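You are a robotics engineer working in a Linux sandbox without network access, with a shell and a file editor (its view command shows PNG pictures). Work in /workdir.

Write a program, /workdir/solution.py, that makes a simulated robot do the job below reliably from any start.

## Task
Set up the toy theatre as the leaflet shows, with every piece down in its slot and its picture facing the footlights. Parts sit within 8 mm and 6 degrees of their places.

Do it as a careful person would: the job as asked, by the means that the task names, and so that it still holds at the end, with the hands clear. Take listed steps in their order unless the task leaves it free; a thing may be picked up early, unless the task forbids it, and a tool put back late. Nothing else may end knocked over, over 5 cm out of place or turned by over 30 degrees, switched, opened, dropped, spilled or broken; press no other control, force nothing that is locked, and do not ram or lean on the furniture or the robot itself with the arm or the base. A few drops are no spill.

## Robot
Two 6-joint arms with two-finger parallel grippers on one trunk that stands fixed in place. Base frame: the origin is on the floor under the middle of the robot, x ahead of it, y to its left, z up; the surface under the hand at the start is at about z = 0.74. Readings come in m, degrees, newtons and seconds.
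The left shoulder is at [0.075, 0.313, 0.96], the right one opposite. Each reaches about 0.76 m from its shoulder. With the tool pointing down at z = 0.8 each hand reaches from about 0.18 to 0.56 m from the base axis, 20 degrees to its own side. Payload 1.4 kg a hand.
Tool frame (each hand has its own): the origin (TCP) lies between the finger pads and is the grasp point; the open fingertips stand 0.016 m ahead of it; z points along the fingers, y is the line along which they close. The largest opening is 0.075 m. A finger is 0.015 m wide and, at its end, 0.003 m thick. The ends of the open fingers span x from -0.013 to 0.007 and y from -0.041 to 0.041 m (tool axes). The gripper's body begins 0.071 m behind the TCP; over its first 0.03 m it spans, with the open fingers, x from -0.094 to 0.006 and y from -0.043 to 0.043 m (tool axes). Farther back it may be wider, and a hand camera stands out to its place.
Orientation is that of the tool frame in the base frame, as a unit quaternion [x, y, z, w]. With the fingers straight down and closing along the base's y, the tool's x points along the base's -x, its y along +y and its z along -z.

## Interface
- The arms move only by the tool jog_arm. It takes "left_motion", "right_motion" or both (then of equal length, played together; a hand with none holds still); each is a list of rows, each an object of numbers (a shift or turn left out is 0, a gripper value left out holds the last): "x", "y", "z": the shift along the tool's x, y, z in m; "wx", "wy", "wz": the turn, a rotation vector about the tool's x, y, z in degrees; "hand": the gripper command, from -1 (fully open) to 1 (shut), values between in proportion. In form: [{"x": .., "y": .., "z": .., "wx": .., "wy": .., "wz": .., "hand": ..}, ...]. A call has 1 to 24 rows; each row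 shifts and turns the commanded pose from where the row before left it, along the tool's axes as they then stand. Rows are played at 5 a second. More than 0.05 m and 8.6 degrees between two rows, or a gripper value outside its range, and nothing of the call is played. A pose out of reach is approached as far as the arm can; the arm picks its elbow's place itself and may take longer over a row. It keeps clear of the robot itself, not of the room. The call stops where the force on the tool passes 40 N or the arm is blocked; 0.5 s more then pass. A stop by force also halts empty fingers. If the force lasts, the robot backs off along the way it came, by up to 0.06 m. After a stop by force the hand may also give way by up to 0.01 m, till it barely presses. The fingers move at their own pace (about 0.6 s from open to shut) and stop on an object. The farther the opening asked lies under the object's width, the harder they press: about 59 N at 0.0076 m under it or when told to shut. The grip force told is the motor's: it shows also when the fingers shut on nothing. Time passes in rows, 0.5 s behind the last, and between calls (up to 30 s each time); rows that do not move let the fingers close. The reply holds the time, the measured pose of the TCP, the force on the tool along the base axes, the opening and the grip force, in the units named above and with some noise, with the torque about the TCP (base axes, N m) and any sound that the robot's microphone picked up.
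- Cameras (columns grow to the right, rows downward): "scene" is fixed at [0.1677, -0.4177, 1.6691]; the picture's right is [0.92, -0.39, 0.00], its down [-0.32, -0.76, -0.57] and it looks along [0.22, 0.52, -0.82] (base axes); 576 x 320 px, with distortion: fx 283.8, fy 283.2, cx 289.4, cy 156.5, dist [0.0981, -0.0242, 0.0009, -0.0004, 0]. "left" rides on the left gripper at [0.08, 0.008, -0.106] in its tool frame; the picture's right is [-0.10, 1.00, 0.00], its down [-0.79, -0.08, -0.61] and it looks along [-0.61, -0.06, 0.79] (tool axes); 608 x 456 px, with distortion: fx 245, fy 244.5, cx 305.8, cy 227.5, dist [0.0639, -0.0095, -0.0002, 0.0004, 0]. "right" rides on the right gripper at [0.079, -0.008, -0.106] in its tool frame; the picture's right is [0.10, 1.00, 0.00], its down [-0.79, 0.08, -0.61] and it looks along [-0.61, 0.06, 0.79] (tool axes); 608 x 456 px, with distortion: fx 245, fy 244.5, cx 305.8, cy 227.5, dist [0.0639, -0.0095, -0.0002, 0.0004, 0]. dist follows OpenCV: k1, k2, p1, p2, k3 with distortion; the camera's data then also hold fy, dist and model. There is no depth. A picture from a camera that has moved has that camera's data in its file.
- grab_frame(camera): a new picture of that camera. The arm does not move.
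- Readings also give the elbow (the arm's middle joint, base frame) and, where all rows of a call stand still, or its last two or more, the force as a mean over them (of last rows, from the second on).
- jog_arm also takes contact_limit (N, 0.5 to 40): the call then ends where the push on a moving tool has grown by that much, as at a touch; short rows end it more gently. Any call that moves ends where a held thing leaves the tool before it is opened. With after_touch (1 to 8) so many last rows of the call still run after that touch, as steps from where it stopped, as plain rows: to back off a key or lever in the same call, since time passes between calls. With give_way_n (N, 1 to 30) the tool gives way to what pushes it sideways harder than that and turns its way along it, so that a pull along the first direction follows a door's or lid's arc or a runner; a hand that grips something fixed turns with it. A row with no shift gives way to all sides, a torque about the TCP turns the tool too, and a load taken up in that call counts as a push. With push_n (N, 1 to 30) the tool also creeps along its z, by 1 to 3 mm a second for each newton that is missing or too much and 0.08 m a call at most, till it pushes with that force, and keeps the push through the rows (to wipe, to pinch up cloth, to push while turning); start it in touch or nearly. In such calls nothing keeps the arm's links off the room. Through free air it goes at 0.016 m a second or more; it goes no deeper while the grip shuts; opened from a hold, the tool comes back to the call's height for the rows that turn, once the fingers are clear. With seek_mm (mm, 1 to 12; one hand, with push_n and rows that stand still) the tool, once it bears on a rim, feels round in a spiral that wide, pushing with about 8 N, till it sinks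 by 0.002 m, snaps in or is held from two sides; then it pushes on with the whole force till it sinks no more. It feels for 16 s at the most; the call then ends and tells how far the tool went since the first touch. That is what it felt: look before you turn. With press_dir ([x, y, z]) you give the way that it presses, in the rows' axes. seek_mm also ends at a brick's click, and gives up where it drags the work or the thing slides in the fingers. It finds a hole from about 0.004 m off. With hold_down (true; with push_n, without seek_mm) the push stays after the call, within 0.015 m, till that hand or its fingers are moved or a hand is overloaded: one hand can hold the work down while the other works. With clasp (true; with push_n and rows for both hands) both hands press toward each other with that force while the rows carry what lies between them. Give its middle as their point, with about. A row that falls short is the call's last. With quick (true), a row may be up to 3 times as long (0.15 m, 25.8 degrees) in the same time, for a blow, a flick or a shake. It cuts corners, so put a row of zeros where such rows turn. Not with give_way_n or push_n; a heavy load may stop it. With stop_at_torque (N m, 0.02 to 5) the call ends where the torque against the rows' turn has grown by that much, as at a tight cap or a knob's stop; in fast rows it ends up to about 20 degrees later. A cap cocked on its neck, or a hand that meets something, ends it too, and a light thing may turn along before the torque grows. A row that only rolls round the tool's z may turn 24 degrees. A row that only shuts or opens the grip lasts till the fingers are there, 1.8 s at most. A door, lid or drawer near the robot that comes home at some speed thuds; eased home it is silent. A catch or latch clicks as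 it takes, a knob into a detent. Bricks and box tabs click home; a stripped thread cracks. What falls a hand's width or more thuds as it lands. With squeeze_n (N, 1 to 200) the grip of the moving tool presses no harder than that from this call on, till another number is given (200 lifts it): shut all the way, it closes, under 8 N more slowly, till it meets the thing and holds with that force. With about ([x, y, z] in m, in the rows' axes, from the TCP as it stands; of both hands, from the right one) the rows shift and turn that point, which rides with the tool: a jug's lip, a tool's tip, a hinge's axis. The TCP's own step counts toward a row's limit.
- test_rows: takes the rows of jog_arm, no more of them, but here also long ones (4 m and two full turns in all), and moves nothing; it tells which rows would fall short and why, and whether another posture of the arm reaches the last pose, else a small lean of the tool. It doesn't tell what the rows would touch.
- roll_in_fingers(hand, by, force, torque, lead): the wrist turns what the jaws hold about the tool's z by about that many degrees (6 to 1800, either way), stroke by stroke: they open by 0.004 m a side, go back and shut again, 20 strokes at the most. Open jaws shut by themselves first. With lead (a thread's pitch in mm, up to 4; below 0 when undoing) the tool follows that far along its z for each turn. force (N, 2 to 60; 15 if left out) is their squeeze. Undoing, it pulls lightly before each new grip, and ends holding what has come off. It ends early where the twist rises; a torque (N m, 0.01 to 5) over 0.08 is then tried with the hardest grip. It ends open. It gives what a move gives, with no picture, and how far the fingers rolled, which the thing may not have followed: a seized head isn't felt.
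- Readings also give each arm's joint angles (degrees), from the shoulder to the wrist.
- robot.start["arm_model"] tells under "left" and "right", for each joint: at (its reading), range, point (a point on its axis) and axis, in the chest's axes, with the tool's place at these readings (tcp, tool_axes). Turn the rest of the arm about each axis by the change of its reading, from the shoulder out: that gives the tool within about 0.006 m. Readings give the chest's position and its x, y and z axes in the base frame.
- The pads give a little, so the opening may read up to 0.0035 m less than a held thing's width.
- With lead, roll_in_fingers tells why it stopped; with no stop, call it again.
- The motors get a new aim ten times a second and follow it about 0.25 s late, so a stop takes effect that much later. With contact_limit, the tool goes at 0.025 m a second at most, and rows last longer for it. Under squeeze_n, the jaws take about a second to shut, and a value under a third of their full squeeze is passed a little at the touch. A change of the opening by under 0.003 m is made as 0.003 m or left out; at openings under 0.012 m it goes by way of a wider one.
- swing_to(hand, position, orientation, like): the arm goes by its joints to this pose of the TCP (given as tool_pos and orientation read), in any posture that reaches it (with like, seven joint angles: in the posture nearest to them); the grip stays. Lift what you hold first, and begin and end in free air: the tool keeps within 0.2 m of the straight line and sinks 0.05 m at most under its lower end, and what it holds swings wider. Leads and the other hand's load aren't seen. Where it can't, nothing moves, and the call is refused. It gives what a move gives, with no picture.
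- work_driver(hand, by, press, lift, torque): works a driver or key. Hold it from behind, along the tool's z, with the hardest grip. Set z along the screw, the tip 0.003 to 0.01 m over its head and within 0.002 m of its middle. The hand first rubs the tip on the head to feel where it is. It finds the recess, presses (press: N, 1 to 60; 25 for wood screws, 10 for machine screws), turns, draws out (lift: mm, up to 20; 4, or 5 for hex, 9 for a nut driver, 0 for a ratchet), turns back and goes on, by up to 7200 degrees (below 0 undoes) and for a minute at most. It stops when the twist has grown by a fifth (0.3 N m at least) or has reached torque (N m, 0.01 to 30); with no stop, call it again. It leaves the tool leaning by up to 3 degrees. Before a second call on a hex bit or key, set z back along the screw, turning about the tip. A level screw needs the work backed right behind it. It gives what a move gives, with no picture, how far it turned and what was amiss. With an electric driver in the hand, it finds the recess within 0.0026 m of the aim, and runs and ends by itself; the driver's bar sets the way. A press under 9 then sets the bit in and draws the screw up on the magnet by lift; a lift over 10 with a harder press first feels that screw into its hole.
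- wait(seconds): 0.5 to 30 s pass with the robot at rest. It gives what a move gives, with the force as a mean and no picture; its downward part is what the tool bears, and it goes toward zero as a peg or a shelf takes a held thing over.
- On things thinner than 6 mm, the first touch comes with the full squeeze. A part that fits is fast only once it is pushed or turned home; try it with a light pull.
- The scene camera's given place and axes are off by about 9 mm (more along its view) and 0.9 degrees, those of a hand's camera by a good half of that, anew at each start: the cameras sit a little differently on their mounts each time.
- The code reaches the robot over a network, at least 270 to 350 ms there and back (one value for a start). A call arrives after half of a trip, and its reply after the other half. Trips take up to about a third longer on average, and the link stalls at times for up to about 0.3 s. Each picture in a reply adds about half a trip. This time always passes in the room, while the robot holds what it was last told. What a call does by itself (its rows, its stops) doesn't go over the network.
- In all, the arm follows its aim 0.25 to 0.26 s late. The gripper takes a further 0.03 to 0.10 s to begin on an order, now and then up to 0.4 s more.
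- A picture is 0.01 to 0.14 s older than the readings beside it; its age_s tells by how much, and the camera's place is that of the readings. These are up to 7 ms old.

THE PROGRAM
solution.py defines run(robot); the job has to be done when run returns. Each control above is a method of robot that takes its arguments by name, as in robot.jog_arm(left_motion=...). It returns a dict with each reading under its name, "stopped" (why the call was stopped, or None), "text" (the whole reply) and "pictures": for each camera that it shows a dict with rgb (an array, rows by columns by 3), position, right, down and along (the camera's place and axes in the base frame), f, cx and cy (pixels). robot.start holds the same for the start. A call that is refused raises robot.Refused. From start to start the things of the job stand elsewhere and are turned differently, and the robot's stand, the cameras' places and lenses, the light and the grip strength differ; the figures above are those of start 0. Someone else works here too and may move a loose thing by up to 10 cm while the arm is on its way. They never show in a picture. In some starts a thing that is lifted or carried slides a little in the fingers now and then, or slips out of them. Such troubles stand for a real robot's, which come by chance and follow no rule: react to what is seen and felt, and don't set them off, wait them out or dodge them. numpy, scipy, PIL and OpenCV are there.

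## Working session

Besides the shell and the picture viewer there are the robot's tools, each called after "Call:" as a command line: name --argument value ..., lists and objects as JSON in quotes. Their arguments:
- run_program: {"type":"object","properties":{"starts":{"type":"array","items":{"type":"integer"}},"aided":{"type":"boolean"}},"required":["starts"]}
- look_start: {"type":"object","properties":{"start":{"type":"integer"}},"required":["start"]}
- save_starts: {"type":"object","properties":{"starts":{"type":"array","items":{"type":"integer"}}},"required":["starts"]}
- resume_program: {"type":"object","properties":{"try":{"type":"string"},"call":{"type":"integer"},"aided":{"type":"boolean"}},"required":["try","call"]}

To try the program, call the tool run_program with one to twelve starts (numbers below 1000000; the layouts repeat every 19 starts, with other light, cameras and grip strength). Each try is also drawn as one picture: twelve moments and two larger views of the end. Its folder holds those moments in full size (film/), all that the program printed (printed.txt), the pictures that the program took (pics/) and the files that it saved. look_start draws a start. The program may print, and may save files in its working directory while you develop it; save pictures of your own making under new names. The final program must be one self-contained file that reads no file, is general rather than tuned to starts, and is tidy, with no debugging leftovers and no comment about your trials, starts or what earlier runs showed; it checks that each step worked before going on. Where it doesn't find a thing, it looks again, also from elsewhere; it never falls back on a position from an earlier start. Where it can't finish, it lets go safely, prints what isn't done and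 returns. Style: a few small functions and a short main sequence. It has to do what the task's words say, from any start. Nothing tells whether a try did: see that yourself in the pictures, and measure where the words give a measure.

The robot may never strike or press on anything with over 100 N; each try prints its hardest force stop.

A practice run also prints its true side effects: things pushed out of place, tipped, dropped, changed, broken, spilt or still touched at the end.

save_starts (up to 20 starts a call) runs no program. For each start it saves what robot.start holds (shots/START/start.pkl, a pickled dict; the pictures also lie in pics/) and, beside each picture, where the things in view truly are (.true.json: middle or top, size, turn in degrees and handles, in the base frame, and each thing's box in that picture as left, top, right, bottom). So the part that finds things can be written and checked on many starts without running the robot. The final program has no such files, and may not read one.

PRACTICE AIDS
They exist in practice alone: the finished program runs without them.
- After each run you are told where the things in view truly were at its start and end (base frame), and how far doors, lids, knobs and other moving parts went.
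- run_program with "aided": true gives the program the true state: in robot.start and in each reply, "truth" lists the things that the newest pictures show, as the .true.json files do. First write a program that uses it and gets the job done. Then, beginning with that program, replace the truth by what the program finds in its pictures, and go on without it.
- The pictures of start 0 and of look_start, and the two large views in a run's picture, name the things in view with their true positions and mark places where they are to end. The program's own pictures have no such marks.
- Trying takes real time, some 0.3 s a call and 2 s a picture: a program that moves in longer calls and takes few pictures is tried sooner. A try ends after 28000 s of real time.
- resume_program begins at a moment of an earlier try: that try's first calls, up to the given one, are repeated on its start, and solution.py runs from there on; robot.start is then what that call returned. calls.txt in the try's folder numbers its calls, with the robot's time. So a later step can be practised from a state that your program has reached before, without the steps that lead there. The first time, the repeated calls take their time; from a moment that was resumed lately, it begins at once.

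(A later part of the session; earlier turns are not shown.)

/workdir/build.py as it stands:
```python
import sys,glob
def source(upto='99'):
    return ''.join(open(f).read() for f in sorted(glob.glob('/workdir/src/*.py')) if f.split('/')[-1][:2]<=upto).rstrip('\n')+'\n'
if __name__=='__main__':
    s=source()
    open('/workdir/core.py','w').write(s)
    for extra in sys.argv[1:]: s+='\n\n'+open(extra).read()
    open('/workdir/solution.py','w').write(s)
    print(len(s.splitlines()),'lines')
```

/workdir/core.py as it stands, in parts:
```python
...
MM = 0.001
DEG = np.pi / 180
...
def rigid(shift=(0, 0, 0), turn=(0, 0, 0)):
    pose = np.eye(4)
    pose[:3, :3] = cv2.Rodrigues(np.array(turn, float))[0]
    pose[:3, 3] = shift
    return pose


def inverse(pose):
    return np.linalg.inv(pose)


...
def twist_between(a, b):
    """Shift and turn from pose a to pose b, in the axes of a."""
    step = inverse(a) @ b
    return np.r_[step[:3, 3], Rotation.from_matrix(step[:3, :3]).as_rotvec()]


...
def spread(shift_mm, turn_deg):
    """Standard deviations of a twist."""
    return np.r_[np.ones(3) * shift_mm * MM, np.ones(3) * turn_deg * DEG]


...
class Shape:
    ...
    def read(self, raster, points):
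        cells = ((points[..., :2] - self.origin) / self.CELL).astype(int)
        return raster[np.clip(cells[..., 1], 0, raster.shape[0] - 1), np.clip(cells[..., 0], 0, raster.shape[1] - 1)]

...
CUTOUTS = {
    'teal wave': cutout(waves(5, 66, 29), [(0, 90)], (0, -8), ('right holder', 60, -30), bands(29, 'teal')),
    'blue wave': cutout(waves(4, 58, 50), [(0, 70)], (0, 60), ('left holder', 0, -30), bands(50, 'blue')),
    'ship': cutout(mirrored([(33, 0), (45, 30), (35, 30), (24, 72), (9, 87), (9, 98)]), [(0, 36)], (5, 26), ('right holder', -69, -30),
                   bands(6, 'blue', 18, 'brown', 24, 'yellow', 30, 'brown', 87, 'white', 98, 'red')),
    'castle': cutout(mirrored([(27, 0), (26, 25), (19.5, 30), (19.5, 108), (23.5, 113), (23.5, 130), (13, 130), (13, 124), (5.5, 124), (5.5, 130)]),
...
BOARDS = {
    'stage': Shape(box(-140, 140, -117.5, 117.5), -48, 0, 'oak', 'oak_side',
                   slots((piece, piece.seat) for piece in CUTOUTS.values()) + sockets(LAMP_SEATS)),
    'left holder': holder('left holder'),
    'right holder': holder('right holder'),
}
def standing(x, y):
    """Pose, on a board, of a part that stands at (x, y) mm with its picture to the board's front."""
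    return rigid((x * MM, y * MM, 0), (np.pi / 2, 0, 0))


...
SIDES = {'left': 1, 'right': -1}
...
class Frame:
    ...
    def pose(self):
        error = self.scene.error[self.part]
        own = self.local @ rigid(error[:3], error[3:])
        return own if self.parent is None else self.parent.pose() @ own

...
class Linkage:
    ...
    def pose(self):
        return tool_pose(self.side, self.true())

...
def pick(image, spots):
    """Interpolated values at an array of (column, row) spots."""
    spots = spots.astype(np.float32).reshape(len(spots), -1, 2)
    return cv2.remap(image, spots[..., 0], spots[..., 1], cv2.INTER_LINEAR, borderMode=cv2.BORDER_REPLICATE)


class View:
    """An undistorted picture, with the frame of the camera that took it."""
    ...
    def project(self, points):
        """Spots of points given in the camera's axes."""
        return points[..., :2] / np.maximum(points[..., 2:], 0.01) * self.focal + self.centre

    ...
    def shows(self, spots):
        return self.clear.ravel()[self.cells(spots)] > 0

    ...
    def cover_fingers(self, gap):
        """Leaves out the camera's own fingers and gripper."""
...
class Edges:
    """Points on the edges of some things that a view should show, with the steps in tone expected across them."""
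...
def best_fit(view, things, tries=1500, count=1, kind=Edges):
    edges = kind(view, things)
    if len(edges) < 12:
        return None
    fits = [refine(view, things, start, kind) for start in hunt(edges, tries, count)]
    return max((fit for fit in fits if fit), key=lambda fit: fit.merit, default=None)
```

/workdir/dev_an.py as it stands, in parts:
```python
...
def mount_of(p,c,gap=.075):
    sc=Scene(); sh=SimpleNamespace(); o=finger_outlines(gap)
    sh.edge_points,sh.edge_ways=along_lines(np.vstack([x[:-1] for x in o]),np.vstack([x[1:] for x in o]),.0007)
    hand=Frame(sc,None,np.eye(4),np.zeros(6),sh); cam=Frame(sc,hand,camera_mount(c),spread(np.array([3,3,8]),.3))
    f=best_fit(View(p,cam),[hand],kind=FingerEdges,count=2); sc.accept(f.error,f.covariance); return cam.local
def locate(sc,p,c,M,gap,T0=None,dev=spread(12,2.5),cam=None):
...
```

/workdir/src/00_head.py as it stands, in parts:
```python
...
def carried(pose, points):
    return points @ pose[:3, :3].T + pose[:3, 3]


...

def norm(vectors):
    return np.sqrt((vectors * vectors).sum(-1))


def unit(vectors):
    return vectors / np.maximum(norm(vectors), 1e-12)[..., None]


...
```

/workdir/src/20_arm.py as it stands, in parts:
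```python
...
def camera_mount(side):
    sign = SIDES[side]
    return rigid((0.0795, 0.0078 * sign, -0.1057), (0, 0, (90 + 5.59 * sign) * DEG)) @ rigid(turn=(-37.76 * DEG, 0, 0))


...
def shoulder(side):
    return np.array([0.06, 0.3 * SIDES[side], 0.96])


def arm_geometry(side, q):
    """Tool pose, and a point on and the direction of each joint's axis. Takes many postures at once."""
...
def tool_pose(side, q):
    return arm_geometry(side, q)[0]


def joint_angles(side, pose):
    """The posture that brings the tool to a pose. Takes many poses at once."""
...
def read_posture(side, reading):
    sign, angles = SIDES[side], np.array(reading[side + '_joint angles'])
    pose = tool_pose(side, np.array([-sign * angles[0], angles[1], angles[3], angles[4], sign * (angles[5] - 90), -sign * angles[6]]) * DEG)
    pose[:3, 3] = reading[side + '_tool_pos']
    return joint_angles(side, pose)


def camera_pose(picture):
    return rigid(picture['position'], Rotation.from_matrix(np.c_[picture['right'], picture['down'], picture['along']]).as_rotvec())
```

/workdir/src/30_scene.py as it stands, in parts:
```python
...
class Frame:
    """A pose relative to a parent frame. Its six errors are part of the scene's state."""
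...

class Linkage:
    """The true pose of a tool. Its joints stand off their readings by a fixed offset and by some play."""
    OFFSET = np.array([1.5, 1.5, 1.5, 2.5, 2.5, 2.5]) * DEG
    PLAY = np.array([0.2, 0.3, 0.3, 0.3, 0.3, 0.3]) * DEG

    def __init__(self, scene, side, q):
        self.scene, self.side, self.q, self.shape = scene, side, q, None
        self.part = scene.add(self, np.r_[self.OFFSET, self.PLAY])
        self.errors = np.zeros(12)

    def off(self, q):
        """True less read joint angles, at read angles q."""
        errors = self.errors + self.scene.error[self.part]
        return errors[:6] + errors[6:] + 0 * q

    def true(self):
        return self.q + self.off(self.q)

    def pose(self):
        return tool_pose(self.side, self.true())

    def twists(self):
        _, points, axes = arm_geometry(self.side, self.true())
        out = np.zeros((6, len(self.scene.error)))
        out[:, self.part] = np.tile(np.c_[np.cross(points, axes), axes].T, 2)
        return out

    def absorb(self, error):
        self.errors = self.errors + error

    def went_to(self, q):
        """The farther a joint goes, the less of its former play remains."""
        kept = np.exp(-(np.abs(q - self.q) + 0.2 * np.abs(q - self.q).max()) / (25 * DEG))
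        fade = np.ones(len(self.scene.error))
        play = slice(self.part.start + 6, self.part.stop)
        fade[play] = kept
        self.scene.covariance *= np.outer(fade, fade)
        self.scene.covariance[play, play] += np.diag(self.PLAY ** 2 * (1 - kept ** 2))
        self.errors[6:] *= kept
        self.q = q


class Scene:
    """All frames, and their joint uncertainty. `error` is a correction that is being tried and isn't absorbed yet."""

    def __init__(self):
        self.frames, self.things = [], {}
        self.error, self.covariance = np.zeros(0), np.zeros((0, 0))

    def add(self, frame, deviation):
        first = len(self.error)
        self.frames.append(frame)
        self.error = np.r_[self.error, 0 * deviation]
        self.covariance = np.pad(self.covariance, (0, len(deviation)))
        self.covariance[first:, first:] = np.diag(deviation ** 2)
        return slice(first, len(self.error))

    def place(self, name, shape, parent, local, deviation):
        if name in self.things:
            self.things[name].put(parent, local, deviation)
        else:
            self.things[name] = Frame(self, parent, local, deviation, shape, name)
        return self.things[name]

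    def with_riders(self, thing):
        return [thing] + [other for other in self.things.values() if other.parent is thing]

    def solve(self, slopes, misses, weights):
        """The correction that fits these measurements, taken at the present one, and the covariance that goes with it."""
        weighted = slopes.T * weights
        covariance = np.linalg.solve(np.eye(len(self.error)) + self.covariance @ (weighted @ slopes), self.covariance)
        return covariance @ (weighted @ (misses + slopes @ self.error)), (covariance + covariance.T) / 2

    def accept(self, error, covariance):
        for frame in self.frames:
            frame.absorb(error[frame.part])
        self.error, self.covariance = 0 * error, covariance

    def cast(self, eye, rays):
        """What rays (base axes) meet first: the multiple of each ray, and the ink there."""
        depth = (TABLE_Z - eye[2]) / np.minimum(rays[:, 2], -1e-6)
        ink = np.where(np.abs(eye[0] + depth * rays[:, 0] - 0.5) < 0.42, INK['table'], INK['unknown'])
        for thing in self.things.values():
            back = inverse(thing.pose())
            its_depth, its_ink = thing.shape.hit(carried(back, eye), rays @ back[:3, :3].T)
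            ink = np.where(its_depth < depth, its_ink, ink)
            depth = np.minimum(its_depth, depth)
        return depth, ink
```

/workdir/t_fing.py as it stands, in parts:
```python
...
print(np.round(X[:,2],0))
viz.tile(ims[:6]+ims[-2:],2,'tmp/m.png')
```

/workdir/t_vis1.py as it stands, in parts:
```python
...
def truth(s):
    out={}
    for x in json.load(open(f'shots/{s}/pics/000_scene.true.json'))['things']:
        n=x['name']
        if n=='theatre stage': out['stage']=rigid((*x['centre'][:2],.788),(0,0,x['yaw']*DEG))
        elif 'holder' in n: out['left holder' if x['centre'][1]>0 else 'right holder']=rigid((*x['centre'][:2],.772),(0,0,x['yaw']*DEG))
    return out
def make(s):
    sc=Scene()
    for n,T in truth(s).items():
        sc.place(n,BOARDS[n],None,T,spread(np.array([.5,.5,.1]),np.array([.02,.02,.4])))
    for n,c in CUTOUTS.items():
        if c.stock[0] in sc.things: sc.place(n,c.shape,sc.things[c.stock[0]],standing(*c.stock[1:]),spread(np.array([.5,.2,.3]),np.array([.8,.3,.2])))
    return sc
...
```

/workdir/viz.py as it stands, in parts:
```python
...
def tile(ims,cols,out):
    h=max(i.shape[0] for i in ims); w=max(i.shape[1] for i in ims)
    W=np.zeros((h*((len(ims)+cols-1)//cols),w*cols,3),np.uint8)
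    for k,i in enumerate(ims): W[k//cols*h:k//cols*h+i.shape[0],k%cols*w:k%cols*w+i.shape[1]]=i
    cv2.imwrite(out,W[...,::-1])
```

```bash
cd /workdir && cat > an5.py <<'EOF'
from dev_an import *
from scipy.optimize import least_squares
logs=pickle.load(open('runs/004_start13/log.pkl','rb'))+pickle.load(open('runs/005_start13/log.pkl','rb'))
st=pickle.load(open('shots/13/start.pkl','rb'))
M={c:mount_of(st['pictures'][c],c) for c in SIDES}
sc=make(13); cam=None; out=[]
for rep in range(2):
  out=[]
  for r in [st]+logs:
    for c,p in r['pictures'].items():
        if c=='scene': continue
        T0=camera_pose(p)@inverse(camera_mount(c))
        cam,v,fits,n=locate(sc,p,c,M[c],r[c+'_finger_gap'],dev=spread(6,3),cam=cam)
        T=cam.parent.pose(); sd=np.sqrt(np.diag(sc.covariance)[cam.parent.part])
        out.append(dict(c=c,p=p,T0=T0,T=T,C=cam.pose(),n=n,sd=sd,gap=r[c+'_finger_gap']))
pickle.dump((out,{n:t.pose() for n,t in sc.things.items()}),open('tmp/V13b.pkl','wb'))
for n,t in sc.things.items(): print(n,twist_between(standing(*CUTOUTS[n].stock[1:]) if n in CUTOUTS else truth(13)[n],t.local)/spread(1,1))
for c in SIDES:
    for o in out:
        if o['c']==c:
            e=twist_between(o['T0'],o['T'])/spread(1,1); R=o['T0'][:3,:3]; q=joint_angles(c,o['T0'])
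            print(c[0],o['n'],np.round(q/DEG).astype(int),'pos',np.round(R@e[:3],1),'rot tool',np.round(e[3:],1),'base',np.round(R@e[3:],1),'dq',np.round((joint_angles(c,o['T'])-q)/DEG,1))
EOF
python3 an5.py
```

```text
stage [ 0.99 -0.54 -0.09  0.01  0.    0.11]
left holder [ 0.53  0.08  0.1  -0.    0.01 -0.31]
right holder [ 0.03 -0.3   0.09  0.01 -0.01 -0.26]
teal wave [ 0.18 -0.13 -0.09  1.39  0.12 -0.14]
blue wave [-0.1  -0.19 -0.33  1.08  0.04  0.05]
ship [-1.56  1.32 -0.7   0.73 -0.    0.05]
castle [ 0.03 -0.35  0.07 -0.37 -0.59  0.33]
lighthouse [ 0.24 -0.39 -0.07 -0.1   0.36  0.02]
tree [-0.17 -0.06 -0.33  0.    0.12  0.01]
cliff [-0.18 -0.05  0.2  -0.07  0.01 -0.08]
sky [-0.33  0.06 -0.71  0.31 -0.01  0.01]
arch [ 0.71 -0.57 -0.66  0.51  0.22  0.21]
l 907 [ 0  4 89 86  0  0] pos [ 1.9 -2.4  0.5] rot tool [ 0.8  2.9 -2.9] base [-0.8  2.9  2.9] dq [ 0.5  3.  -2.9  2.8 -0.9 -2.4]
l 900 [-27   2  86  68   3  -6] pos [-0.6  4.2 -5.5] rot tool [-0.1  3.2 -2.6] base [0.2 3.4 2.4] dq [ 1.2  2.2 -1.7  2.7 -0.8 -1.6]
l 701 [-46  25  61  71  10 -24] pos [ 3.   7.9 -9.1] rot tool [-1.3  3.2 -2. ] base [1.4 2.9 2.3] dq [ 1.4  2.3 -1.9  2.9 -0.7 -1.2]
l 658 [-50  47  60  65   3 -20] pos [ 5.5 12.6 -5.5] rot tool [-1.2  3.5 -2.7] base [2.4 2.7 2.8] dq [ 1.8  2.9 -3.7  4.5 -0.3 -1.1]
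l 596 [-48  56  55  69   1 -37] pos [ 4.7 10.3 -4.5] rot tool [-2.2  2.6 -2.6] base [2.6 2.2 2.7] dq [ 1.4  3.2 -4.5  4.7  0.1 -1.3]
l 957 [-51  39  68  64   5 -31] pos [ 5.2 11.7 -6. ] rot tool [-1.8  3.3 -2.6] base [2.4 2.6 2.8] dq [ 1.8  2.5 -2.7  3.8 -0.3 -1.1]
l 908 [-38  19  68  78   8 -27] pos [-0.3  4.3 -5.4] rot tool [-1.5  3.  -2.1] base [1.3 2.8 2.4] dq [ 0.8  2.4 -2.2  3.1 -0.3 -1.7]
l 887 [ -4  -5 100  70   1  -4] pos [ 0.6 -1.5 -2.7] rot tool [ 0.4  3.2 -2.7] base [-1.1  3.2  2.6] dq [ 0.6  3.  -2.3  2.5 -0.8 -2.2]
l 816 [ -5 -16 118  54   2  -5] pos [ 0.4 -1.2 -4.7] rot tool [ 0.3  3.2 -2.7] base [-1.4  3.2  2.3] dq [ 0.7  3.  -1.8  2.  -0.9 -2.2]
l 886 [ -6 -11 124  53   0  -2] pos [ 0.5  0.  -2.3] rot tool [ 0.6  3.2 -3.1] base [-1.2  3.3  2.8] dq [ 1.1  3.2 -2.2  2.2 -1.  -2. ]
l 800 [ -7 -16 136  36   3  -6] pos [ 0.8  0.1 -5.2] rot tool [ 0.3  3.2 -2.8] base [-1.4  3.3  2.4] dq [ 1.1  3.5 -2.   1.7 -1.1 -1.9]
l 710 [-10 -37 154  22   7  -8] pos [ 2.2  0.4 -9.1] rot tool [ 0.2  3.2 -2.4] base [-1.7  3.2  1.6] dq [ 1.7  4.5 -1.1 -0.4 -1.8 -1.4]
l 673 [  7 -37 150  24  -5   5] pos [ 2.1 -4.  -9.3] rot tool [ 1.1  3.  -3.1] base [-2.9  3.   1.5] dq [ 0.1  4.1 -1.  -0.1 -0.9 -2.7]
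l 779 [-29 -30 146  24  19 -22] pos [ 3.2  4.6 -9.3] rot tool [-0.8  3.  -1.5] base [-0.5  3.   1.6] dq [ 2.6  3.3 -0.9  0.2 -2.  -0.4]
l 824 [-10 -23 121  51   6  -9] pos [ 0.4 -0.7 -5.8] rot tool [ 0.   3.3 -2.3] base [-1.2  3.3  2. ] dq [ 0.8  2.9 -1.5  1.8 -1.  -1.9]
l 928 [ -9  -7 105  74   2  -9] pos [ 1.1  0.  -0.8] rot tool [ 0.2  3.2 -2.7] base [-0.6  3.2  2.7] dq [ 1.   3.  -2.3  2.4 -0.8 -1.8]
l 863 [-43  34  71  75   0 -17] pos [ 3.6  8.8 -2.4] rot tool [-0.8  3.  -2.9] base [2.1 2.4 2.9] dq [ 1.6  2.5 -2.8  3.5 -0.1 -1.4]
l 848 [-43  34  71  75   0 -17] pos [ 4.   9.1 -2.5] rot tool [-0.8  3.  -3. ] base [2.  2.4 3. ] dq [ 1.7  2.5 -2.8  3.5 -0.2 -1.3]
l 894 [-43  34  71  75   0 -18] pos [ 3.5  8.6 -2.3] rot tool [-0.9  3.  -2.9] base [2.1 2.4 2.9] dq [ 1.5  2.5 -2.8  3.5 -0.1 -1.3]
l 510 [-51  30  78  72   0  59] pos [ 3.5 12.5 -4.1] rot tool [ 3.5  1.4 -3. ] base [2.5 2.8 3.1] dq [ 1.9  2.6 -2.7  3.8 -0.6 -1.1]
l 504 [-51  30  78  72   0  59] pos [ 3.2 12.1 -4.1] rot tool [ 3.3  1.5 -3. ] base [2.6 2.6 3. ] dq [ 1.8  2.6 -2.6  3.7 -0.4 -1.2]
l 602 [ -39   22   89   69    0 -103] pos [ 5.1  8.6 -4.1] rot tool [-3.7 -0.7 -2.8] base [2.2 3.  2.8] dq [ 1.5  2.9 -3.2  4.1 -0.2 -1.2]
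r 1083 [12  8 85 86  0 12] pos [-0.2 -3.2  0.6] rot tool [-0.7  3.  -0.1] base [0.7 3.  0.1] dq [-1.2  2.4 -2.4  2.8  1.2 -1.3]
r 726 [ -6  -3  91  69   6 -14] pos [-1.   0.8 -5.4] rot tool [-2.1  2.8  0.2] base [1.5 3.1 0.7] dq [-0.6  2.6 -1.8  2.6  1.6 -0.8]
r 983 [-13 -14 114  53  11 -21] pos [ 0.5  3.5 -6.4] rot tool [-2.5  2.6  0.5] base [1.9 3.  0.8] dq [-0.1  3.  -1.7  2.1  1.4 -0.3]
r 374 [  8  -8  94  64   6 -11] pos [-2.  -3.7 -6. ] rot tool [-1.7  2.7  0.3] base [0.6 3.1 0.6] dq [-1.5  2.  -1.2  2.4  1.8 -1.3]
r 0 [19 28 48 64 -5  6] pos [-0.  0.  0.] rot tool [ 0. -0.  0.] base [ 0. -0. -0.] dq [0. 0. 0. 0. 0. 0.]
r 0 [16 38 41 45 -8  6] pos [-0. -0. -0.] rot tool [ 0. -0.  0.] base [ 0. -0. -0.] dq [0. 0. 0. 0. 0. 0.]
r 0 [ 29  36  50  39 -16  10] pos [-0. -0. -0.] rot tool [-0.  0.  0.] base [0. 0. 0.] dq [0. 0. 0. 0. 0. 0.]
r 0 [ 36  41  43  38 -13   9] pos [0. 0. 0.] rot tool [-0.  0.  0.] base [0. 0. 0.] dq [0. 0. 0. 0. 0. 0.]
r 0 [ 34  53  38  41 -14  13] pos [0. 0. 0.] rot tool [ 0. -0.  0.] base [-0. -0. -0.] dq [0. 0. 0. 0. 0. 0.]
r 0 [ 25  43  59  35 -14  14] pos [-0. -0. -0.] rot tool [0. 0. 0.] base [ 0.  0. -0.] dq [0. 0. 0. 0. 0. 0.]
r 0 [19 39 66 35 -9 10] pos [-0. -0. -0.] rot tool [ 0. -0.  0.] base [ 0. -0. -0.] dq [0. 0. 0. 0. 0. 0.]
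r 0 [ 20  38  82  21 -13  15] pos [0. 0. 0.] rot tool [0. 0. 0.] base [-0.  0. -0.] dq [0. 0. 0. 0. 0. 0.]
r 0 [ 29  45  68  27 -15  18] pos [ 0. -0. -0.] rot tool [ 0. -0.  0.] base [ 0. -0. -0.] dq [0. 0. 0. 0. 0. 0.]
r 298 [33 44 55 65 -4 13] pos [  3.6 -11.7  -4. ] rot tool [-0.2  3.9 -0.4] base [-1.3  3.7  0.5] dq [-1.7  4.4 -7.1  6.4  1.4 -1.9]
r 595 [33 47 65 66  0 22] pos [ 2.5 -9.7  0.2] rot tool [ 0.3  3.3 -0.5] base [-0.9  3.2  0.5] dq [-1.5  3.1 -5.   5.1  0.9 -1.9]
r 0 [ 28  27  58  63 -12  19] pos [-0.  0.  0.] rot tool [ 0. -0. -0.] base [-0. -0. -0.] dq [0. 0. 0. 0. 0. 0.]
r 1048 [-14   1  99  67   6 -22] pos [-0.1  3.3 -3.6] rot tool [-2.7  2.6  0.2] base [2.2 2.9 0.5] dq [-0.2  2.9 -2.3  2.8  1.5 -0.4]
r 1100 [-17  -8 121  40  14 -26] pos [ 0.5  4.5 -6.3] rot tool [-2.7  2.4  0.7] base [2.1 2.9 0.8] dq [ 0.1  3.1 -2.   2.3  1.3 -0.1]
r 713 [-22 -18 141  15  22 -23] pos [ 1.8  5.4 -9.2] rot tool [-2.4  2.3  1.1] base [2.  2.7 1. ] dq [ 0.5  3.3 -1.5  1.3  1.   0.3]
r 800 [-31  -8 138  10  26 -28] pos [ 2.9  7.5 -8.8] rot tool [-2.6  1.8  1.4] base [2.7 2.1 0.9] dq [ 0.8  2.9 -1.5  1.4  1.   0.8]
r 871 [ -6 -25 152   6  11 -10] pos [  0.7   0.8 -11. ] rot tool [-1.6  2.8  0.5] base [1.  3.  0.8] dq [-0.6  3.9 -1.2  0.5  1.5 -0.5]
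r 590 [-21 -20 125  33  23 -24] pos [ 1.3  5.  -8.6] rot tool [-2.3  2.2  1.2] base [2.  2.6 0.9] dq [ 0.4  2.7 -1.1  1.5  1.   0.3]
r 737 [ -7   2 115  69  -2 -15] pos [2.  1.6 0.6] rot tool [-2.5  2.3 -0.1] base [ 2.1  2.6 -0.1] dq [-0.7  3.  -2.6  2.5  1.7 -0.8]
r 499 [-12   0 141  37   0 -12] pos [ 1.2  4.5 -0.7] rot tool [-2.3  2.6 -0.4] base [2.3 2.7 0.4] dq [ 0.   3.2 -2.5  2.4  1.7 -0.4]
r 360 [-12   3 145  30   0 -12] pos [ 1.   4.6 -0.6] rot tool [-2.3  2.7 -0.2] base [2.2 2.7 0.3] dq [ 0.1  3.2 -2.7  2.7  1.6 -0.2]
r 516 [-12  -3 132  58  -1 -12] pos [2.5 3.5 0.5] rot tool [-2.4  2.4 -0.4] base [2.4 2.4 0.1] dq [-0.3  3.3 -2.4  2.   1.8 -0.6]
r 0 [ 16 -36 119  47  42 -29] pos [-0.  0. -0.] rot tool [-0. -0. -0.] base [ 0. -0.  0.] dq [0. 0. 0. 0. 0. 0.]
r 0 [ 16 -36 119  47  42 -29] pos [0. 0. 0.] rot tool [ 0.  0. -0.] base [-0.  0. -0.] dq [0. 0. 0. 0. 0. 0.]
r 0 [ 16 -35 119  47  42 -29] pos [0. 0. 0.] rot tool [ 0.  0. -0.] base [-0.  0. -0.] dq [0. 0. 0. 0. 0. 0.]
r 0 [ 16 -35 119  47  42 -29] pos [ 0. -0.  0.] rot tool [-0. -0.  0.] base [0. 0. 0.] dq [0. 0. 0. 0. 0. 0.]
r 0 [ 16 -35 119  47  42 -29] pos [-0. -0. -0.] rot tool [-0.  0. -0.] base [-0.  0.  0.] dq [0. 0. 0. 0. 0. 0.]
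r 0 [ 16 -35 119  47  42 -29] pos [0. 0. 0.] rot tool [0. 0. 0.] base [-0.  0. -0.] dq [0. 0. 0. 0. 0. 0.]
r 0 [ 16 -36 119  47  42 -29] pos [0. 0. 0.] rot tool [-0. -0. -0.] base [ 0. -0.  0.] dq [0. 0. 0. 0. 0. 0.]
```

```bash
cd /workdir && cat > an6.py <<'EOF'
from dev_an import *
from scipy.optimize import least_squares
out,_=pickle.load(open('tmp/V13b.pkl','rb'))
out=[o for o in out if o['n']>280]
def torque(c,q):
    T,P,A=arm_geometry(c,q); tau=np.zeros(6)
    for m,p,n in ((0.9,P[4]+0.07*T[:3,2],6),(0.4,P[4],4),(0.6,P[3],3),(0.9,P[2],2)):
        tau[:n]+=(np.cross(p-P[:n],[0,0,-9.81*m])*A[:n]).sum(1)
    return tau
for c in SIDES:
  D=[o for o in out if o['c']==c]
  for o in D: o['q']=joint_angles(c,o['T0']); o['tau']=torque(c,o['q'])
  for name,n in (('offsets',6),('+sag',12),('+base',18),('+tool',24)):
    def f(x):
        x=np.r_[x,np.zeros(24-n)]; r=[x/np.r_[[3]*6,[.3]*3,[1]*3,[2]*3,[.5]*3,[2]*3,[.5]*3]]
        for o in D:
            B=rigid(shoulder(c))@rigid(x[12:15]*MM,x[15:18]*DEG)@rigid(-shoulder(c))
            T=B@tool_pose(c,o['q']+(x[:6]+x[6:12]*o['tau'])*DEG)@rigid(x[18:21]*MM,x[21:]*DEG)
            e=twist_between(T,o['T'])/spread(1,1); R=T[:3,:3]; r.append(np.r_[R@e[:3],R@e[3:]/.2])
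        return np.concatenate(r)
    s=least_squares(f,np.zeros(n),loss='soft_l1'); R=s.fun[24:].reshape(-1,6)*[1,1,1,.2,.2,.2]
    print(c,name,s.x,'\n   rms',R.std(0))
    if n==12: print(np.round(np.c_[R,[o['tau'] for o in D]],1)[::2])
EOF
python3 an6.py
```

```text
left offsets [ 1.55  2.42 -2.15  2.86 -0.82 -1.3 ] 
   rms [1.8  3.17 3.43 0.55 0.2  0.18]
left +sag [ 1.62  3.37 -7.37  3.3  -0.81 -1.24 -0.   -0.11  1.04 -1.84  1.88  0.  ] 
   rms [2.1  3.26 1.33 0.59 0.24 0.17]
[[ 3.6 -6.  -0.3 -0.  -0.6  0.   0.   5.2  4.6  0.   0.  -0. ]
 [-3.1  2.2 -0.2  0.7  0.3 -0.1  0.   8.1  5.1  0.6 -0.1 -0. ]
 [ 1.3 -0.2  0.   1.  -0.4 -0.2  0.  10.7  4.7  0.  -0.  -0. ]
 [-4.3 -1.3  0.8  0.7 -0.  -0.2  0.   7.3  4.9  0.4 -0.1 -0. ]
 [ 0.2 -5.1 -0.  -0.4 -0.1 -0.1  0.   3.3  5.3  0.7 -0.  -0. ]
 [ 1.1 -3.6 -1.6 -0.4  0.1 -0.   0.   3.2  5.2  0.6 -0.  -0. ]
 [ 3.1 -7.6 -3.4 -1.1 -0.  -0.5  0.   1.3  5.7  1.1  0.  -0. ]
 [-1.  -4.2 -0.2 -0.4 -0.  -0.3  0.   2.7  5.5  0.8 -0.1 -0. ]
 [ 1.3  0.9  0.6  0.5 -0.5  0.   0.   8.7  4.7  0.   0.  -0. ]
 [ 1.2  0.6  0.7  0.5 -0.5 -0.   0.   8.8  4.7  0.   0.   0. ]
 [ 1.   2.6 -0.1  0.6 -0.   0.1  0.   8.3  4.7 -0.  -0.   0. ]]
left +base [ 0.32  0.75  0.31  2.89 -1.08 -2.57 -0.    0.03 -0.03  0.31  0.06 -0.   14.05  1.86 -2.17  0.18 -0.98  0.01] 
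   rms [0.73 0.69 0.34 0.12 0.2  0.11]
left +tool [ 0.28  0.88  0.24  3.18 -1.05 -2.53  0.    0.02 -0.06  0.39  0.45 -0.   14.41  1.55 -1.71  0.14 -0.89  0.01 -0.03  0.22  0.4   0.01 -0.35 -0.07] 
   rms [0.74 0.68 0.31 0.09 0.13 0.11]
right offsets [-0.35  2.85 -2.14  2.56  1.51 -0.51] 
   rms [2.8  4.24 4.21 0.22 0.25 0.15]
right +sag [-0.54  3.8  -3.88  2.54  1.53 -0.7  -0.   -0.2   0.36 -0.11 -0.98  0.  ] 
   rms [2.2  4.23 1.28 0.39 0.41 0.16]
[[ 0.1 -4.6  1.7 -0.3 -0.2 -0.   0.   5.7  4.6  0.  -0.   0. ]
 [ 0.4  1.8 -0.9 -0.1 -0.  -0.   0.   3.7  5.4  0.7 -0.1 -0. ]
 [ 6.4 -9.1  0.9 -1.1  1.2 -0.   0.  10.2  5.1  0.4  0.  -0. ]
 [-0.   1.8  0.3  0.1  0.3  0.   0.   5.1  5.   0.4 -0.1  0. ]
 [ 2.2  3.7 -1.7 -0.  -0.1 -0.1  0.   3.2  5.5  1.  -0.2  0. ]
 [ 2.2 -0.8 -2.7 -0.  -0.6 -0.3  0.   2.4  5.5  1.1 -0.1 -0. ]
 [ 1.8 -0.3  0.2  0.1 -0.3 -0.1  0.   4.7  4.4 -0.2  0.   0. ]
 [ 0.1  2.6 -0.   0.1  0.2  0.1  0.   3.8  3.5  0.1 -0.  -0. ]]
right +base [-0.54 -0.43  0.61  3.14  1.22 -0.83 -0.    0.08 -0.04  0.58 -0.39  0.   15.24 -0.78 -3.2   0.28 -0.54 -0.01] 
   rms [0.49 0.39 0.31 0.07 0.16 0.11]
right +tool [-0.51 -0.54  0.53  3.23  1.08 -0.8  -0.    0.09 -0.02  0.53 -0.17 -0.   14.83 -0.39 -3.12  0.28 -0.5  -0.01 -0.92 -0.31  0.28 -0.14 -0.11 -0.01] 
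   rms [0.53 0.42 0.29 0.07 0.15 0.11]
```

```bash
cd /workdir && python3 - <<'EOF'
s=open('src/30_scene.py').read()
old=s[s.index("class Linkage:"):s.index("class Scene:")]
new='''class Linkage:
    """The true pose of a tool. The arm's foot and joints stand off their readings by fixed amounts and by some play."""
    OFFSET = np.array([0.6, 0.7, 0.7, 2.5, 1.5, 2.5]) * DEG
    PLAY = np.array([0.15, 0.15, 0.15, 0.25, 0.2, 0.2]) * DEG

    def __init__(self, scene, side, q):
        self.scene, self.side, self.q = scene, side, q
        self.foot = Frame(scene, None, np.eye(4), spread(np.array([14, 10, 4]), 0.2))
        self.part = scene.add(self, np.r_[self.OFFSET, self.PLAY])
        self.errors = np.zeros(12)
        scene.know(carried_twists(self.twists(), self.pose()[:3, 3]), np.zeros(3), 4 * MM)

    def offsets(self):
        errors = self.errors + self.scene.error[self.part]
        return errors[:6] + errors[6:]

    def pose(self):
        return self.foot.pose() @ tool_pose(self.side, self.q + self.offsets())

    def twists(self):
        _, points, axes = arm_geometry(self.side, self.q + self.offsets())
        out = self.foot.twists()
        out[:, self.part] = np.tile(np.c_[np.cross(points, axes), axes].T, 2)
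        return out

    def absorb(self, error):
        self.errors = self.errors + error

    def went_to(self, q):
        """The farther a joint goes, the less of its former play remains."""
        way = np.abs(q - self.q)
        kept = np.exp(-(way + 0.3 * way.max()) / (8 * DEG))
        fade = np.ones(len(self.scene.error))
        play = slice(self.part.start + 6, self.part.stop)
        fade[play] = kept
        self.scene.covariance *= np.outer(fade, fade)
        self.scene.covariance[play, play] += np.diag(self.PLAY ** 2 * (1 - kept ** 2))
        self.errors[6:] *= kept
        self.q = q


'''
s=s.replace(old,new)
s=s.replace('''    def cast(self''','''    def know(self, slopes, misses, deviation):
        self.accept(*self.solve(slopes, misses, np.ones(len(misses)) / deviation ** 2))

    def cast(self''')
open('src/30_scene.py','w').write(s)
s=open('src/00_head.py').read()
s=s.replace('''def norm(''','''def carried_twists(twists, point):
    """How a point moves with each of the twists (columns)."""
    return twists[:3] + np.cross(twists[3:].T, point).T


def norm(''')
open('src/00_head.py','w').write(s)
EOF
cat > an7.py <<'EOF'
from dev_an import *
logs=pickle.load(open('runs/004_start13/log.pkl','rb'))+pickle.load(open('runs/005_start13/log.pkl','rb'))
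st=pickle.load(open('shots/13/start.pkl','rb'))
sc=make(13); L={c:Linkage(sc,c,read_posture(c,st)) for c in SIDES}
C={c:Frame(sc,L[c],mount_of(st['pictures'][c],c),spread(.3,.1)) for c in SIDES}
out=[]
for rep in range(2):
  out=[]
  for r in [st]+logs[:-7]:
    for c,p in r['pictures'].items():
        if c=='scene': continue
        L[c].went_to(joint_angles(c,camera_pose(p)@inverse(camera_mount(c))))
        v=View(p,C[c]); v.cover_fingers(r[c+'_finger_gap']); sh=[]
        for g in sorted([sc.with_riders(sc.things[n]) for n in BOARDS],key=lambda g:-len(Edges(v,g))):
            f=best_fit(v,g)
            if f:
                sh.append((len(f.good),round(float(f.share),2)))
                if f.share>.4: sc.accept(f.error,f.covariance)
        if rep: print(c[0],sh,end='; ')
        out.append(dict(c=c,p=p,C=C[c].pose(),gap=r[c+'_finger_gap'],M=C[c].local))
pickle.dump((out,{n:t.pose() for n,t in sc.things.items()}),open('tmp/V13c.pkl','wb'))
print()
for n,t in sc.things.items(): print(n,twist_between(standing(*CUTOUTS[n].stock[1:]) if n in CUTOUTS else truth(13)[n],t.local)/spread(1,1))
EOF
cat > an8.py <<'EOF'
from dev_an import *
out,poses=pickle.load(open('tmp/V13c.pkl','rb'))
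sc=Scene()
for n,T in poses.items(): sc.place(n,BOARDS[n] if n in BOARDS else CUTOUTS[n].shape,None,T,np.zeros(6))
h=Frame(sc,None,np.eye(4),np.zeros(6)); cam=Frame(sc,h,np.eye(4),np.zeros(6))
views=[]
for o in out:
    cam.local=o['M']; v=View(o['p'],cam); v.cover_fingers(o['gap']); v.tones=None; views.append(v)
def texture(n,res=0.25):
    sh=CUTOUTS[n].shape; xs=np.arange(sh.low[0]/MM-6,sh.high[0]/MM+6,res); ys=np.arange(sh.high[1]/MM+6,-6,-res)
    X,Y=np.meshgrid(xs,ys); P=carried(poses[n],np.c_[X.ravel(),Y.ravel(),0*X.ravel()+2.5]*MM)
    acc=np.zeros(X.shape+(3,)); W=np.zeros(X.shape)
    for o,v in zip(out,views):
        eye=o['C'][:3,3]; l=carried(inverse(o['C']),P); sp=v.project(l); d=P-eye
        w=np.maximum(-unit(d)@poses[n][:3,2],0)**3/norm(d)**6*v.shows(sp)*(l[:,2]>.03)
        if w.max()==0: continue
        sub=d.reshape(X.shape+(3,))[::4,::4]; dep,_=sc.cast(eye,sub.reshape(-1,3)); vis=cv2.erode(np.uint8(dep>.96).reshape(sub.shape[:2]),np.ones((3,3),np.uint8))
        w=w.reshape(X.shape)*np.kron(vis,np.ones((4,4)))[:X.shape[0],:X.shape[1]]
        acc+=pick(v.rgb,sp.reshape(X.shape+(2,)))*w[...,None]; W+=w
    im=np.uint8(np.clip(acc/np.maximum(W,1e-9)[...,None]*1.15,0,255))
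    for p in sh.edge_points[sh.edge_points[:,2]>0][::2]: cv2.circle(im,(int((p[0]/MM-xs[0])/res),int((ys[0]-p[1]/MM)/res)),0,(255,0,255))
    for x in range(-140,141,10):
        if xs[0]<x<xs[-1]: u=int((x-xs[0])/res); cv2.line(im,(u,0),(u,6),(0,255,255)); (x%20==0) and cv2.putText(im,str(x),(u-10,17),0,.35,(0,255,255))
    for y in range(0,200,10):
        if y<ys[0]: u=int((ys[0]-y)/res); cv2.line(im,(0,u),(6,u),(0,255,255)); cv2.putText(im,str(y),(7,u+4),0,.35,(0,255,255))
    return im
def row(ims):
    h=max(i.shape[0] for i in ims); return np.hstack([np.pad(i,((h-i.shape[0],0),(0,6),(0,0))) for i in ims])
rows=[row([texture(n,r) for n in ns]) for ns,r in ((['ship','castle','lighthouse','tree','cliff'],.22),(['sky','arch'],.3),(['teal wave','blue wave'],.2))]
w=max(r.shape[1] for r in rows); cv2.imwrite('tmp/m.png',np.vstack([np.pad(r,((0,6),(0,w-r.shape[1]),(0,0))) for r in rows])[...,::-1])
EOF
python3 an7.py; python3 an8.py
```

```text
r [(871, 0.81), (419, 0.74), (113, 0.74)]; l [(737, 0.81), (342, 0.89)]; l [(456, 0.56), (431, 0.79), (313, 0.98)]; l [(594, 0.65), (338, 0.87), (26, 0.73)]; l [(598, 0.9), (130, 0.88), (24, 0.29)]; l [(525, 0.94), (98, 1.0), (44, 0.27)]; l [(561, 0.85), (478, 0.86), (103, 0.66)]; l [(473, 0.72), (390, 0.83), (365, 0.64)]; l [(778, 0.75), (287, 1.0)]; l [(754, 0.75), (258, 1.0)]; r [(740, 0.73), (269, 0.8), (19, 0.42)]; r [(929, 0.75), (298, 0.96)]; r [(600, 0.57), (262, 0.6), (263, 0.81)]; r []; r []; r []; r []; r []; r []; r []; r []; r []; r [(317, 0.71), (74, 0.97)]; r [(506, 0.81), (152, 0.92), (89, 0.66)]; r []; l [(755, 0.71), (347, 0.99)]; l [(801, 0.72), (226, 0.98)]; l [(827, 0.7), (186, 0.72)]; l [(822, 0.72), (111, 0.72)]; l [(761, 0.7), (288, 0.87)]; l [(788, 0.76), (230, 0.98)]; l [(673, 0.82), (370, 1.0), (15, 0.93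)]; r [(862, 0.83), (330, 0.95)]; r [(1048, 0.75), (281, 1.0)]; r [(757, 0.73), (156, 0.93)]; r [(1141, 0.67), (35, 0.83)]; r [(944, 0.71), (257, 0.82)]; r [(594, 0.74), (158, 1.0)]; r [(561, 0.85), (263, 0.97), (25, 0.44)]; r [(340, 0.8), (216, 0.97)]; r [(234, 0.75), (169, 0.98)]; r [(319, 0.8), (248, 0.99)]; r [(411, 0.4)]; 
stage [ 0.47 -0.35 -0.11 -0.    0.    0.18]
left holder [-0.04  0.09  0.05 -0.   -0.   -0.27]
right holder [-0.47  0.25  0.07 -0.    0.   -0.18]
teal wave [ 0.18 -0.02 -0.01  0.85  0.1  -0.11]
blue wave [-0.1  -0.2  -0.35  1.11  0.    0.06]
ship [-1.42  1.29 -0.73  0.82 -0.02  0.04]
castle [ 0.03 -0.35  0.03 -0.38 -0.61  0.31]
lighthouse [ 0.26 -0.51 -0.1  -0.07  0.39  0.  ]
tree [-0.07 -0.22 -0.43 -0.06  0.12  0.04]
cliff [-0.1  -0.2   0.15 -0.1  -0.1  -0.04]
sky [-0.29  0.02 -0.63  0.28 -0.07  0.05]
arch [ 0.32 -0.45 -0.32  0.01  0.07 -0.08]
```

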